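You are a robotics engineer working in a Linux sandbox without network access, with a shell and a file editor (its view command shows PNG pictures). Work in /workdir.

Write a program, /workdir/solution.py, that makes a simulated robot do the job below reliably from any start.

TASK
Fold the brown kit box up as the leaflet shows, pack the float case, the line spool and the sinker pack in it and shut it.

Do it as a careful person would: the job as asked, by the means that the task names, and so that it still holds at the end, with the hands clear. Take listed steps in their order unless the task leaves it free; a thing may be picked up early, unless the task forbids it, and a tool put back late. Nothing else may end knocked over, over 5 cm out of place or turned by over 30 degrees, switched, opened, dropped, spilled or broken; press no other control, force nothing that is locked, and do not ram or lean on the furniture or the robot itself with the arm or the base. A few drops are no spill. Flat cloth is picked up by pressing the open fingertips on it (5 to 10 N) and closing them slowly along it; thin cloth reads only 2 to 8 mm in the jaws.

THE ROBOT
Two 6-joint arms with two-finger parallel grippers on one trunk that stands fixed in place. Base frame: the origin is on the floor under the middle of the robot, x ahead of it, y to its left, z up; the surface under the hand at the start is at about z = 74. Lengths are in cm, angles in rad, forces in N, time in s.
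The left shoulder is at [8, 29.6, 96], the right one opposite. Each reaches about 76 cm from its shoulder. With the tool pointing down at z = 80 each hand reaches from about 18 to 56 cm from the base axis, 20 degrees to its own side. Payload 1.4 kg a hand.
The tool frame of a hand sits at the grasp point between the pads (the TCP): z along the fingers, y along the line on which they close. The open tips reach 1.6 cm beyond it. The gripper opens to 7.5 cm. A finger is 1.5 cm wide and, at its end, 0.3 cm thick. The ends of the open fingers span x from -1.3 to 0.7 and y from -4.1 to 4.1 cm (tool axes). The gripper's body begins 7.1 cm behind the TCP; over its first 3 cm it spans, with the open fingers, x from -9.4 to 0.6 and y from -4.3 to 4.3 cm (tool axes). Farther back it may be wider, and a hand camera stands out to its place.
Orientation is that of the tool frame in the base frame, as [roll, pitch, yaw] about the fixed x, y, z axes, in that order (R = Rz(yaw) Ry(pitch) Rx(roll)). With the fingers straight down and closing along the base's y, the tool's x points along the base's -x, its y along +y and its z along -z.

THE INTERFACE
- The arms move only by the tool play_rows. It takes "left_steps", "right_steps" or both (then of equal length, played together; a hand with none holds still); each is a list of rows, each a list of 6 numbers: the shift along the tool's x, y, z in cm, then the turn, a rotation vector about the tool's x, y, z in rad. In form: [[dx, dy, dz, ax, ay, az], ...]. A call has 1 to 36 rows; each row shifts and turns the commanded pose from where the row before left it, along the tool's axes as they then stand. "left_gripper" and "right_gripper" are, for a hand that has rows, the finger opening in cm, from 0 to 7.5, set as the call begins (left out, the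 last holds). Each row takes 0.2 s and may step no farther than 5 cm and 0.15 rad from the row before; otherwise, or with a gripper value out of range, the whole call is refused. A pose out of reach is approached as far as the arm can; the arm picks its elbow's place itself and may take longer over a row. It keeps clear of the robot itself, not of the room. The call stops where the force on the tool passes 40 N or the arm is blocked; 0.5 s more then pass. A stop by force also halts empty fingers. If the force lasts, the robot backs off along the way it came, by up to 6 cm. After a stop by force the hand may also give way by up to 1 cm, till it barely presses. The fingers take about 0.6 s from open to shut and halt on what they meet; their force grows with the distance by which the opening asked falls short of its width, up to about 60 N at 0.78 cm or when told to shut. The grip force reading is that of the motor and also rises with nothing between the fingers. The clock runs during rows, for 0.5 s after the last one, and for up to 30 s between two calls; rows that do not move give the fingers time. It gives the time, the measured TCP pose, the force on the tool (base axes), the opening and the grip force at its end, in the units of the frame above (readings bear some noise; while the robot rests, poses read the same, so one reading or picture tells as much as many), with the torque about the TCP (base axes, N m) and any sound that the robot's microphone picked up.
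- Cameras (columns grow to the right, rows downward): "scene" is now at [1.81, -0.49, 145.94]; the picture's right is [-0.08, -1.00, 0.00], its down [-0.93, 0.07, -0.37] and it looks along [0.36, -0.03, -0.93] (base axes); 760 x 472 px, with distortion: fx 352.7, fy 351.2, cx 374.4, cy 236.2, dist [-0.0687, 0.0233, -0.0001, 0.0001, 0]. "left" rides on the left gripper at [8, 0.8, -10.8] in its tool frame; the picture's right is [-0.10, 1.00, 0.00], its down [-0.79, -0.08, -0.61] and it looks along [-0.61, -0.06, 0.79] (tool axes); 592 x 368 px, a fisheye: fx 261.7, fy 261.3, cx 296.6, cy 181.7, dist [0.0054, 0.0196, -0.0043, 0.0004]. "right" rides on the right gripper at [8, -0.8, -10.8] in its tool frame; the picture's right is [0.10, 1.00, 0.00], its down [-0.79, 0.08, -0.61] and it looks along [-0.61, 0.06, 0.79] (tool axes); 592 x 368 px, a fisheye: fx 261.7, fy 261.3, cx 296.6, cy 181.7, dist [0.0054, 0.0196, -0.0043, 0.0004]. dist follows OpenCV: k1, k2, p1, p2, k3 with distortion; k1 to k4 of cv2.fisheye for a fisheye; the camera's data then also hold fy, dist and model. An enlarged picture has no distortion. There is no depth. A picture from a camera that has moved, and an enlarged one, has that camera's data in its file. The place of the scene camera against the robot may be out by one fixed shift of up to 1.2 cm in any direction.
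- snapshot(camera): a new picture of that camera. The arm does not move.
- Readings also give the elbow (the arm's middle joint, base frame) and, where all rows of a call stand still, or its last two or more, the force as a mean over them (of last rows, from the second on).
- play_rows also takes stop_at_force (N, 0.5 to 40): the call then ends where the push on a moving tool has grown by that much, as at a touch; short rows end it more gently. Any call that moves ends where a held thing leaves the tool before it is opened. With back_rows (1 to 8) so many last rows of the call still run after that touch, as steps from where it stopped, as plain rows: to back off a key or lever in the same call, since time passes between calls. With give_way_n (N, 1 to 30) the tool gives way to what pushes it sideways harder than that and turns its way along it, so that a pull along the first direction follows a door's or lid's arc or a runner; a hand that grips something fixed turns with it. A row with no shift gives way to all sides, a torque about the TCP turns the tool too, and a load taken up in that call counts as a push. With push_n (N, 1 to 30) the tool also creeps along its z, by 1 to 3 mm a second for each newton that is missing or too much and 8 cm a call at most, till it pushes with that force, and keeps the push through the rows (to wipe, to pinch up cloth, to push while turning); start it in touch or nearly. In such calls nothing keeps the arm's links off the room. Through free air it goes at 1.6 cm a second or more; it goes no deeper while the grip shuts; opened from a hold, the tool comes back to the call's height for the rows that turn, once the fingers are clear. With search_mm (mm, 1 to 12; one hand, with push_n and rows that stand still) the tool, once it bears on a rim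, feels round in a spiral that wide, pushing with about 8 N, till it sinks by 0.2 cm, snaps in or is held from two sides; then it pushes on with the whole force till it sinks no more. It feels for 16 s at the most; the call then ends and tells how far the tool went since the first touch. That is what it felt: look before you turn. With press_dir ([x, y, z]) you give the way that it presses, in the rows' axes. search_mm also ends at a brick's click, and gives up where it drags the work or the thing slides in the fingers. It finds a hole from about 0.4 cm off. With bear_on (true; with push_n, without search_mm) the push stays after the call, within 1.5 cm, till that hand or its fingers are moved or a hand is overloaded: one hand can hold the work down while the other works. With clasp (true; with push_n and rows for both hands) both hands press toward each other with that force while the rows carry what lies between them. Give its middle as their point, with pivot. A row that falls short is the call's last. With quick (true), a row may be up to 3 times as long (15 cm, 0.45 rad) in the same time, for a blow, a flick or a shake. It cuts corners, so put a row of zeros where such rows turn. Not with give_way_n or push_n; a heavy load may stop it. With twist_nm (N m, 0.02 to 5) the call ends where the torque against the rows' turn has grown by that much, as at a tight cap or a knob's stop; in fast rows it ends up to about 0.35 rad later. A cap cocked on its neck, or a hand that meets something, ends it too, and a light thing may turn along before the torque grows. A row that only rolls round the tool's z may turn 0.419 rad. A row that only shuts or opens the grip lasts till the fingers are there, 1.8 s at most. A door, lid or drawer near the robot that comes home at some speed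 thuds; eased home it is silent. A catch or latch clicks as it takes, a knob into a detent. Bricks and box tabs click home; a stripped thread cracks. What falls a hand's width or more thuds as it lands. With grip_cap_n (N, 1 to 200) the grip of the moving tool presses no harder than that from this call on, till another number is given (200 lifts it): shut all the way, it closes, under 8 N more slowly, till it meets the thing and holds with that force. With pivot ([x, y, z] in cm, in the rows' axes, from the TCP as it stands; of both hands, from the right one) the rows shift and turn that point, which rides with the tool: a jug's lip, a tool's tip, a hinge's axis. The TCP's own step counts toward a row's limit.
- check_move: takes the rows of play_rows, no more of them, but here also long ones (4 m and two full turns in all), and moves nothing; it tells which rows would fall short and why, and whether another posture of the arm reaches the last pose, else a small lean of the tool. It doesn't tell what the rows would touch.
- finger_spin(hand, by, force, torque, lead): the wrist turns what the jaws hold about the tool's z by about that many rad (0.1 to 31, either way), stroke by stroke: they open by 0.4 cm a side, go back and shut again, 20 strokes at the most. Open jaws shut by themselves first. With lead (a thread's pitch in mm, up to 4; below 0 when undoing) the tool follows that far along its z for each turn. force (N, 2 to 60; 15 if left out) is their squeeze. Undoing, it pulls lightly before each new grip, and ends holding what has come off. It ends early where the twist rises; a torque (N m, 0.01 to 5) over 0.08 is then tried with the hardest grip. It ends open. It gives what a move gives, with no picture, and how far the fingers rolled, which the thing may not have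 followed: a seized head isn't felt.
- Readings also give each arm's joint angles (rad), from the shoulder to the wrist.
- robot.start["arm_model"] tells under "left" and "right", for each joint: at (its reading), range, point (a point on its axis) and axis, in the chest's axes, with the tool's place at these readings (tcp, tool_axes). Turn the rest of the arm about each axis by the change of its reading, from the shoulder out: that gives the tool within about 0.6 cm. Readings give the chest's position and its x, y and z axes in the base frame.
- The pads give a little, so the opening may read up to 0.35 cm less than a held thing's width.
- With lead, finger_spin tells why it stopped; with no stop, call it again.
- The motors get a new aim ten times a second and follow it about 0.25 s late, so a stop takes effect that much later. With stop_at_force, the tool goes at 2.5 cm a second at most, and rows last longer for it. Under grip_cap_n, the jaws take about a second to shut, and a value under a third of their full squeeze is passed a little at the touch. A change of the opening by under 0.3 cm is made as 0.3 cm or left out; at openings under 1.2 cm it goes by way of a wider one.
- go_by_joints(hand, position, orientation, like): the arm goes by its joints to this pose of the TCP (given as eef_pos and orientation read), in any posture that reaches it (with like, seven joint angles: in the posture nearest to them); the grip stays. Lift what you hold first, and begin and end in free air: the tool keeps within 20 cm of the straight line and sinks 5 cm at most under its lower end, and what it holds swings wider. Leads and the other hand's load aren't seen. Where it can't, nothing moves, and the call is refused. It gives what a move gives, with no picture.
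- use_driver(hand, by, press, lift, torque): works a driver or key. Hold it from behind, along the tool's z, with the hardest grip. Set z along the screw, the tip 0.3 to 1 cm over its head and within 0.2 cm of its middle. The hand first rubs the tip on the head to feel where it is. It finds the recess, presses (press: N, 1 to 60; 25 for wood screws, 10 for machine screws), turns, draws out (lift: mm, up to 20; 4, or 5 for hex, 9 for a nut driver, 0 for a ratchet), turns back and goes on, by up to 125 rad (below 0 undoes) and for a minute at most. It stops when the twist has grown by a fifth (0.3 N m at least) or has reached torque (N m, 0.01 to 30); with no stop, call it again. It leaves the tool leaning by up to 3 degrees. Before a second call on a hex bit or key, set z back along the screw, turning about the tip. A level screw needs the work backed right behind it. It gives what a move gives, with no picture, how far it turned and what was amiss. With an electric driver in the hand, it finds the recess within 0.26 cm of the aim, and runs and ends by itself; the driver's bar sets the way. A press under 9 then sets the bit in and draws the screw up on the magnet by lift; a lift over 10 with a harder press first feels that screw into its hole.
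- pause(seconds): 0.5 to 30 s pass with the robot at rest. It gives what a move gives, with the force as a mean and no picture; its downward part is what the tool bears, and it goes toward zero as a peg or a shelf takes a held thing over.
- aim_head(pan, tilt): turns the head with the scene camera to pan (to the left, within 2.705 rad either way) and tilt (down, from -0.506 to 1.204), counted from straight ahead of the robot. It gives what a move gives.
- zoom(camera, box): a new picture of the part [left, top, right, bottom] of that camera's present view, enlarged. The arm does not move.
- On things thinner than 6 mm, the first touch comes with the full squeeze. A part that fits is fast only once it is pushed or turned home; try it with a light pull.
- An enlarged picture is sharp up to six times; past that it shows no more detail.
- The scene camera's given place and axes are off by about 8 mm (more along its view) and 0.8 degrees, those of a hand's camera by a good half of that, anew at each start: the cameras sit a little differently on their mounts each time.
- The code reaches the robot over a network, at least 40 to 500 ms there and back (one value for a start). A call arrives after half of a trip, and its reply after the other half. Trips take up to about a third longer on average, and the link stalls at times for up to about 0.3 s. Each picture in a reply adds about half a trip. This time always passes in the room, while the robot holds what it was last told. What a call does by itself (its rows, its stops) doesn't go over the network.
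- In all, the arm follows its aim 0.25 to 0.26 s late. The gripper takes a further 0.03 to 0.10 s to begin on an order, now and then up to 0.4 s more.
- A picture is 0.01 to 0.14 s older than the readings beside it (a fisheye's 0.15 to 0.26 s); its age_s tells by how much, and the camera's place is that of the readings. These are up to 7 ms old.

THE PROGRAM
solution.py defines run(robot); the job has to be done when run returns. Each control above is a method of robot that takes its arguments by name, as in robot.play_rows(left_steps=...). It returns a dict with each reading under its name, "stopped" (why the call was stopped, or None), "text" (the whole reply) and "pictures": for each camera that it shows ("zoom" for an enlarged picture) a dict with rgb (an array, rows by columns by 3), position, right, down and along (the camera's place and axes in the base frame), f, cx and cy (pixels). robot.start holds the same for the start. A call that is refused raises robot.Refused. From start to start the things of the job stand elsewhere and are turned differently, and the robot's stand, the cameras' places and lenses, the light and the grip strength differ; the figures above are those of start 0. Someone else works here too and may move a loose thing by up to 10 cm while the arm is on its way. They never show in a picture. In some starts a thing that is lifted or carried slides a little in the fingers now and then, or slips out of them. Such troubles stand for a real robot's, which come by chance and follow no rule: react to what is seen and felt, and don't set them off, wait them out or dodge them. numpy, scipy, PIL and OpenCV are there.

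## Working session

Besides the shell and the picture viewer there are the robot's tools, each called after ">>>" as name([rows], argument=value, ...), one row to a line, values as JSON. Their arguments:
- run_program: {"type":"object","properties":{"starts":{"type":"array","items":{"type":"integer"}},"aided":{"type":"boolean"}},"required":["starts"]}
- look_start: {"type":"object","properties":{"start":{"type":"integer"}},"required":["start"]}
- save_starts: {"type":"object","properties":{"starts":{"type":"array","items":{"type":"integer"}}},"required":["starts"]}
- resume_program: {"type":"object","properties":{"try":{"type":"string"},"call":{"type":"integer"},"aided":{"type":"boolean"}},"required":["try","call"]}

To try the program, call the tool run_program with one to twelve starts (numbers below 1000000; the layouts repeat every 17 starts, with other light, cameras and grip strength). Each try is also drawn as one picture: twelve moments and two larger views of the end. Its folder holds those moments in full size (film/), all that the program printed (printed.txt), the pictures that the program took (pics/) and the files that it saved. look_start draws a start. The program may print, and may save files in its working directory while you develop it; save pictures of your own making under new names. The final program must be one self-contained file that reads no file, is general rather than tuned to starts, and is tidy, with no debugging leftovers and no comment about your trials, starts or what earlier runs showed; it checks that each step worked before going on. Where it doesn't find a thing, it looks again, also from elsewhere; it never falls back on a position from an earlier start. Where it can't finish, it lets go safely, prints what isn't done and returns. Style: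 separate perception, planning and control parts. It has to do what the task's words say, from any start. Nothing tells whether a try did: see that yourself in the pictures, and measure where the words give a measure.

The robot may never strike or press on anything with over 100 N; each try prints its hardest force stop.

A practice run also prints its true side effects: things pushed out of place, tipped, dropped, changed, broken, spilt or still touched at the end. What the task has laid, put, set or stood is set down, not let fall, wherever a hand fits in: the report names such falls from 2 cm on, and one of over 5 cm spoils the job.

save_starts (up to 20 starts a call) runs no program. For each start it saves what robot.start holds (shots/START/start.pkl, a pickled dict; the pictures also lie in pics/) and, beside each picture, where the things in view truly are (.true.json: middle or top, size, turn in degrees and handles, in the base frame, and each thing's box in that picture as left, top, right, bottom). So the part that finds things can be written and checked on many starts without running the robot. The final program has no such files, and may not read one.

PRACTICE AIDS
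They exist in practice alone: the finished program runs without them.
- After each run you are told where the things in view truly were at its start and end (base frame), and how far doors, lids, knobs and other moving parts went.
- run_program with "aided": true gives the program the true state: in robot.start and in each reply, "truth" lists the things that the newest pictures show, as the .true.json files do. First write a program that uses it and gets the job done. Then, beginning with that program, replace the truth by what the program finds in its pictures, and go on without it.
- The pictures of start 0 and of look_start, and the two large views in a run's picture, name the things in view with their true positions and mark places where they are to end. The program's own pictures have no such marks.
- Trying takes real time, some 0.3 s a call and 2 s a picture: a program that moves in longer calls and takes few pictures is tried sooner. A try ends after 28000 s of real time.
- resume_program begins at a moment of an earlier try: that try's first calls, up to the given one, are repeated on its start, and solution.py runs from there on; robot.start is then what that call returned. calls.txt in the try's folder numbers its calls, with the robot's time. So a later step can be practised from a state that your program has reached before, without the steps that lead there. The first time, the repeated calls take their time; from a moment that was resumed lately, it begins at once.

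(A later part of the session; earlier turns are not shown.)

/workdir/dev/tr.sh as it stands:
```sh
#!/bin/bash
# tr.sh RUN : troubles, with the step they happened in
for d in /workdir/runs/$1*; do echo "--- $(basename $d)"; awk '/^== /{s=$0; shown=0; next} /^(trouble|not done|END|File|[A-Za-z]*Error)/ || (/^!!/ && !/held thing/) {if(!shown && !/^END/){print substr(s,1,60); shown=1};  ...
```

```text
truly, parts that move: brown kit box right front ear turns from 90 (shut) to 0 (open) degrees: -0 at the start, -6.3 to 143.7 on the way, 89.6 at the end; brown kit box right back ear turns from 90 (shut) to 0 (open) degrees: 0 at the start, -6.4 to 155.6 on the way, 90.7 at the end; brown kit box right side turns from 90 (shut) to 0 (open) degrees: 0 at the start, 0 to 138.9 on the way, 91 at the end; brown kit box right lid wing turns from 90 (shut) to 0 (open) degrees: 0 at the start, 0 to 156.3 on the way, 92.6 at the end; brown kit box inner wall turns from 90 (shut) to 0 (open) degrees: -0 at the start, -0 to 108.3 on the way, 99.2 at the end; brown kit box wall top turns from 90 (shut) to 0 (open) degrees: -0 at the start, -0 to 97.5 on the way, 79.8 at the end; brown kit box front wall turns from 90 (shut) to 0 (open) degrees: -0 at the start, -1.4 to 90.5 on the way, 89.5 at the end; brown kit box back wall turns from 90 (shut) to 0 (open) degrees: -0 at the start, -2.4 to 90.6 on the way, 87.7 at the end

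start 111: the program ran to its end; ended at 1276 s after 686 calls; force stops 0; side effects: none; picture: runs/081_start111/film.png
truly, at the start (base frame, cm): brown kit box middle [32.7, 14.6, 74.1], turned 162.0 degrees; float case middle [34.5, 40.1, 74.9], turned -16.0 degrees; brown kit box inside top [32.7, 14.4, 74.3], turned 162.0 degrees; line spool middle [46.9, 42.6, 74.8], turned -95.0 degrees; sinker pack middle [35.2, -26.9, 74.9], turned -73.0 degrees; brown kit box back wall middle [29.3, 4.4, 74.1], turned to -0.0 degrees (shut 90.0, open 0.0); brown kit box lid middle [26.1, -5.3, 74.1], turned to -0.0 degrees (shut 90.0, open 0.0); brown kit box right back ear middle [18.7, 8.0, 74.1], turned to 0.0 degrees (shut 90.0, open 0.0); brown kit box right lid wing middle [16.4, -2.4, 74.1], turned to 0.0 degrees (shut 90.0, open 0.0); brown kit box left back ear middle [40.0, 0.9, 74.1], turned to 0.0 degrees (shut 90.0, open 0.0); brown kit box left lid wing middle [35.7, -8.8, 74.1], turned to 0.0 degrees (shut 90.0, open 0.0); brown kit box inner wall middle [37.9, 30.2, 74.1], turned to -0.0 degrees (shut 90.0, open 0.0); brown kit box wall top middle [37.0, 27.5, 74.1], turned to -0.0 degrees (shut 90.0, open 0.0); brown kit box right front ear middle [25.5, 28.3, 74.1], turned to -0.0 degrees (shut 90.0, open 0.0); brown kit box right side middle [22.1, 18.1, 74.1], turned to 0.0 degrees (shut 90.0, open 0.0); brown kit box lid flap middle [23.0, -14.5, 74.1], turned to 0.0 degrees (shut 90.0, open 0.0)
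truly, at the end (base frame, cm): brown kit box middle [36.1, -0.1, 74.1], turned -180.0 degrees; yellow core pin middle [36.0, -65.9, 75.5], turned -90.0 degrees; blue core pin middle [36.0, -70.3, 75.5], turned -90.0 degrees; brown kit box wall top middle [36.0, 7.7, 79.3], turned to 79.0 degrees (shut 90.0, open 0.0); brown kit box right back ear middle [30.3, -7.9, 76.6], turned to 90.4 degrees (shut 90.0, open 0.0); red core pin middle [36.0, -74.7, 75.4], turned -90.0 degrees; pin board middle [40.7, -70.3, 75.0], turned -90.0 degrees; brown kit box back wall middle [36.1, -8.4, 76.7], turned to 87.7 degrees (shut 90.0, open 0.0); brown kit box front wall middle [36.0, 8.1, 76.7], turned to 89.6 degrees (shut 90.0, open 0.0); brown kit box inner wall middle [36.0, 7.4, 76.9], turned to 100.1 degrees (shut 90.0, open 0.0); brown kit box lid flap middle [36.0, 6.9, 76.7], turned to 85.8 degrees (shut 90.0, open 0.0)
truly, parts that move: brown kit box back wall turns from 90 (shut) to 0 (open) degrees: -0 at the start, -2.3 to 90.6 on the way, 87.7 at the end; brown kit box lid turns from 90 (shut) to 0 (open) degrees: -0 at the start, -0 to 94 on the way, 94 at the end; brown kit box right back ear turns from 90 (shut) to 0 (open) degrees: 0 at the start, -7.1 to 154.7 on the way, 90.4 at the end; brown kit box right lid wing turns from 90 (shut) to 0 (open) degrees: 0 at the start, 0 to 157.1 on the way, 93.2 at the end; brown kit box left back ear turns from 90 (shut) to 0 (open) degrees: 0 at the start, -12.4 to 155.2 on the way, 91.1 at the end; brown kit box left lid wing turns from 90 (shut) to 0 (open) degrees: 0 at the start, -0.1 to 155.9 on the way, 92.3 at the end; brown kit box inner wall turns from 90 (shut) to 0 (open) degrees: -0 at the start, -0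 to 111 on the way, 100.1 at the end; brown kit box wall top turns from 90 (shut) to 0 (open) degrees: -0 at the start, -0 to 97.7 on the way, 79 at the end
```

```bash
cd /workdir && dev/tr.sh 081 | cut -c1-190
```

```text
--- 081_start100
   END 396 735s cpu 39 F=90 T=81 I=98 B=87 L=94 fl=86 s+=90 w+=94 fe+=90 be+=90 s-=91 w-=94 fe-=90 be-=90 B[38.9 -2.8]0
--- 081_start101
== 1 make room for folding #42 92s (45.6,18.2,210)  B[45.5 1
   trouble: the right hand does not hold the sinker pack
   END 428 887s cpu 37 F=90 T=80 I=99 B=87 L=95 fl=86 s+=91 w+=94 fe+=90 be+=90 s-=90 w-=93 fe-=90 be-=90 B[39.1 3.4]180
--- 081_start102
== 7 fold back ear+ #150 290s (33.3,3.2,180) F=1 B=-2 L=12 f
   trouble: no way to fold the back ears
   trouble: no way to take the flap
   trouble: no way to take the flap
   trouble: no way to take the flap
   not done: fold back ear+; fold back ear-; fold the front wall; lock the inner wall; fold the back wall; fold wing+; fold wing-; fold the flap; put the box ready for packi
   END 171 301s cpu 21 F=1 B=-3 L=12 fl=20 s+=82 w+=1 fe+=84 be+=-1 s-=83 fe-=85 be-=-1 B[33.2 3.1]180/1
--- 081_start103
   END 396 792s cpu 29 F=90 T=81 I=98 B=88 L=94 fl=86 s+=91 w+=93 fe+=90 be+=90 s-=90 w-=92 fe-=90 be-=90 B[39.0 0.4]180
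--- 081_start104
   END 412 818s cpu 33 F=90 T=80 I=99 B=89 L=93 fl=86 s+=91 w+=94 fe+=90 be+=90 s-=90 w-=93 fe-=90 be-=90 B[38.9 3.2]179
--- 081_start105
== 7 fold back ear+ #141 303s (39.0,0.4,195) F=1 B=-2 L=12 f
   !! 147 left hand out of reach, approached as far as the arm can: row 4 (row 4: the arm would meet the robot's body; s [2 -2 9] [-0 -1 0]
   trouble: left hand out of reach
   !! 150 left hand out of reach, approached as far as the arm can: row 1 (row 1: the arm would meet the robot's body; s [1 -1 9] [-2 -0 0]
   !! 151 left hand out of reach, approached as far as the arm can: row 1 (row 1: the arm would meet the robot's body; s [3 -2 9] [-0 1 0]
   !! 158 left hand out of reach, approached as far as the arm can: row 1 (row 1: the arm would meet the robot's body; s [2 -2 11] [0 1 0]
   trouble: left hand out of reach
   !! 160 left hand out of reach, approached as far as the arm can: row 1 (row 1: the arm would meet the robot's body; s [2 -2 10] [0 0 0]
   !! 161 left hand out of reach, approached as far as the arm can: row 1 (row 1: the arm would meet the robot's body; s [1 -2 9] [1 1 -0]
   !! 167 left hand out of reach, approached as far as the arm can: row 1 (row 1: the arm would meet the robot's body; s [2 -2 10] [-0 1 1]
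   trouble: left hand out of reach
   !! 169 left hand out of reach, approached as far as the arm can: row 1 (row 1: the arm would meet the robot's body; s [2 -1 9] [0 -0 0]
   !! 170 left hand out of reach, approached as far as the arm can: row 1 (row 1: the arm would meet the robot's body; s [1 -2 9] [0 1 -1]
   !! 176 left hand out of reach, approached as far as the arm can: row 1 (row 1: the arm would meet the robot's body; s [2 -2 10] [1 0 1]
   trouble: left hand out of reach
   not done: fold back ear+; fold back ear-; fold the front wall; lock the inner wall; fold the back wall; fold wing+; fold wing-; fold the flap; put the box ready for packi
   !! 178 left hand out of reach, approached as far as the arm can: row 1 (row 1: the arm would meet the robot's body; s [1 -3 9] [0 -1 0]
   !! 179 left hand out of reach, approached as far as the arm can: row 1 (row 1: the arm would meet the robot's body; s [2 -2 10] [1 -0 -1]
   END 179 343s cpu 29 B=-2 L=12 fl=20 s+=81 w+=1 fe+=84 be+=-1 s-=84 fe-=85 be-=-1 B[39.1 0.3]195
--- 081_start106
   END 411 703s cpu 27 F=90 T=80 I=99 B=88 L=94 fl=86 s+=91 w+=93 fe+=90 be+=91 s-=90 w-=93 fe-=90 be-=90 B[43.2 -0.8]179
--- 081_start107
== 11 fold the back wall #229 414s (35.9,-2.6,181) F=90 T=81
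   trouble: the right hand does not hold the flap
   END 418 710s cpu 38 F=90 T=80 I=99 B=87 L=94 fl=86 s+=91 w+=93 fe+=90 be+=90 s-=90 w-=93 fe-=90 be-=90 B[38.7 3.5]180
--- 081_start108
== 18 pack the sinker pack #443 800s (38.2,0.2,180) F=90 T=7
   !! 458 right hand out of reach, approached as far as the arm can: row 5 (row 5: the arm would meet the robot's body;  [1 -0 0] [-0 1 -1]
   trouble: right hand out of reach
   trouble: no way to move the sinker pack
   trouble: the left hand does not hold the front
   trouble: no way to move the sinker pack
   not done: pack the sinker pack; shut the lid
   END 489 866s cpu 27 F=90 T=79 I=100 B=30 L=19 fl=72 s+=90 w+=93 fe+=90 be+=92 s-=89 w-=93 fe-=90 be-=91 B[32.9 29.6]294
--- 081_start109
== 17 pack the line spool #322 579s (38.8,3.1,180) F=90 T=80
   trouble: the left hand does not hold the line spool
   END 409 716s cpu 33 F=90 T=81 I=98 B=87 L=94 fl=86 s+=91 w+=93 fe+=90 be+=90 s-=90 w-=93 fe-=90 be-=90 B[38.7 3.2]179
--- 081_start110
== 17 pack the line spool #324 594s (39.0,3.3,180) F=90 T=80
   trouble: the left hand does not hold the line spool
   END 411 733s cpu 30 F=90 T=80 I=99 B=88 L=94 fl=86 s+=91 w+=93 fe+=90 be+=91 s-=90 w-=92 fe-=90 be-=90 B[39.0 3.5]179
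--- 081_start111
== 10 lock the inner wall #252 525s (41.7,-0.0,165) F=50 T=1
   trouble: the tabs have not clicked
== 17 pack the line spool #593 1114s (36.1,-0.2,181) F=90 T=
   trouble: the left hand does not hold the line spool
   END 686 1276s cpu 62 F=90 T=79 I=100 B=88 L=94 fl=86 s+=91 w+=93 fe+=90 be+=90 s-=90 w-=92 fe-=90 be-=91 B[36.1 -0.1]180
```

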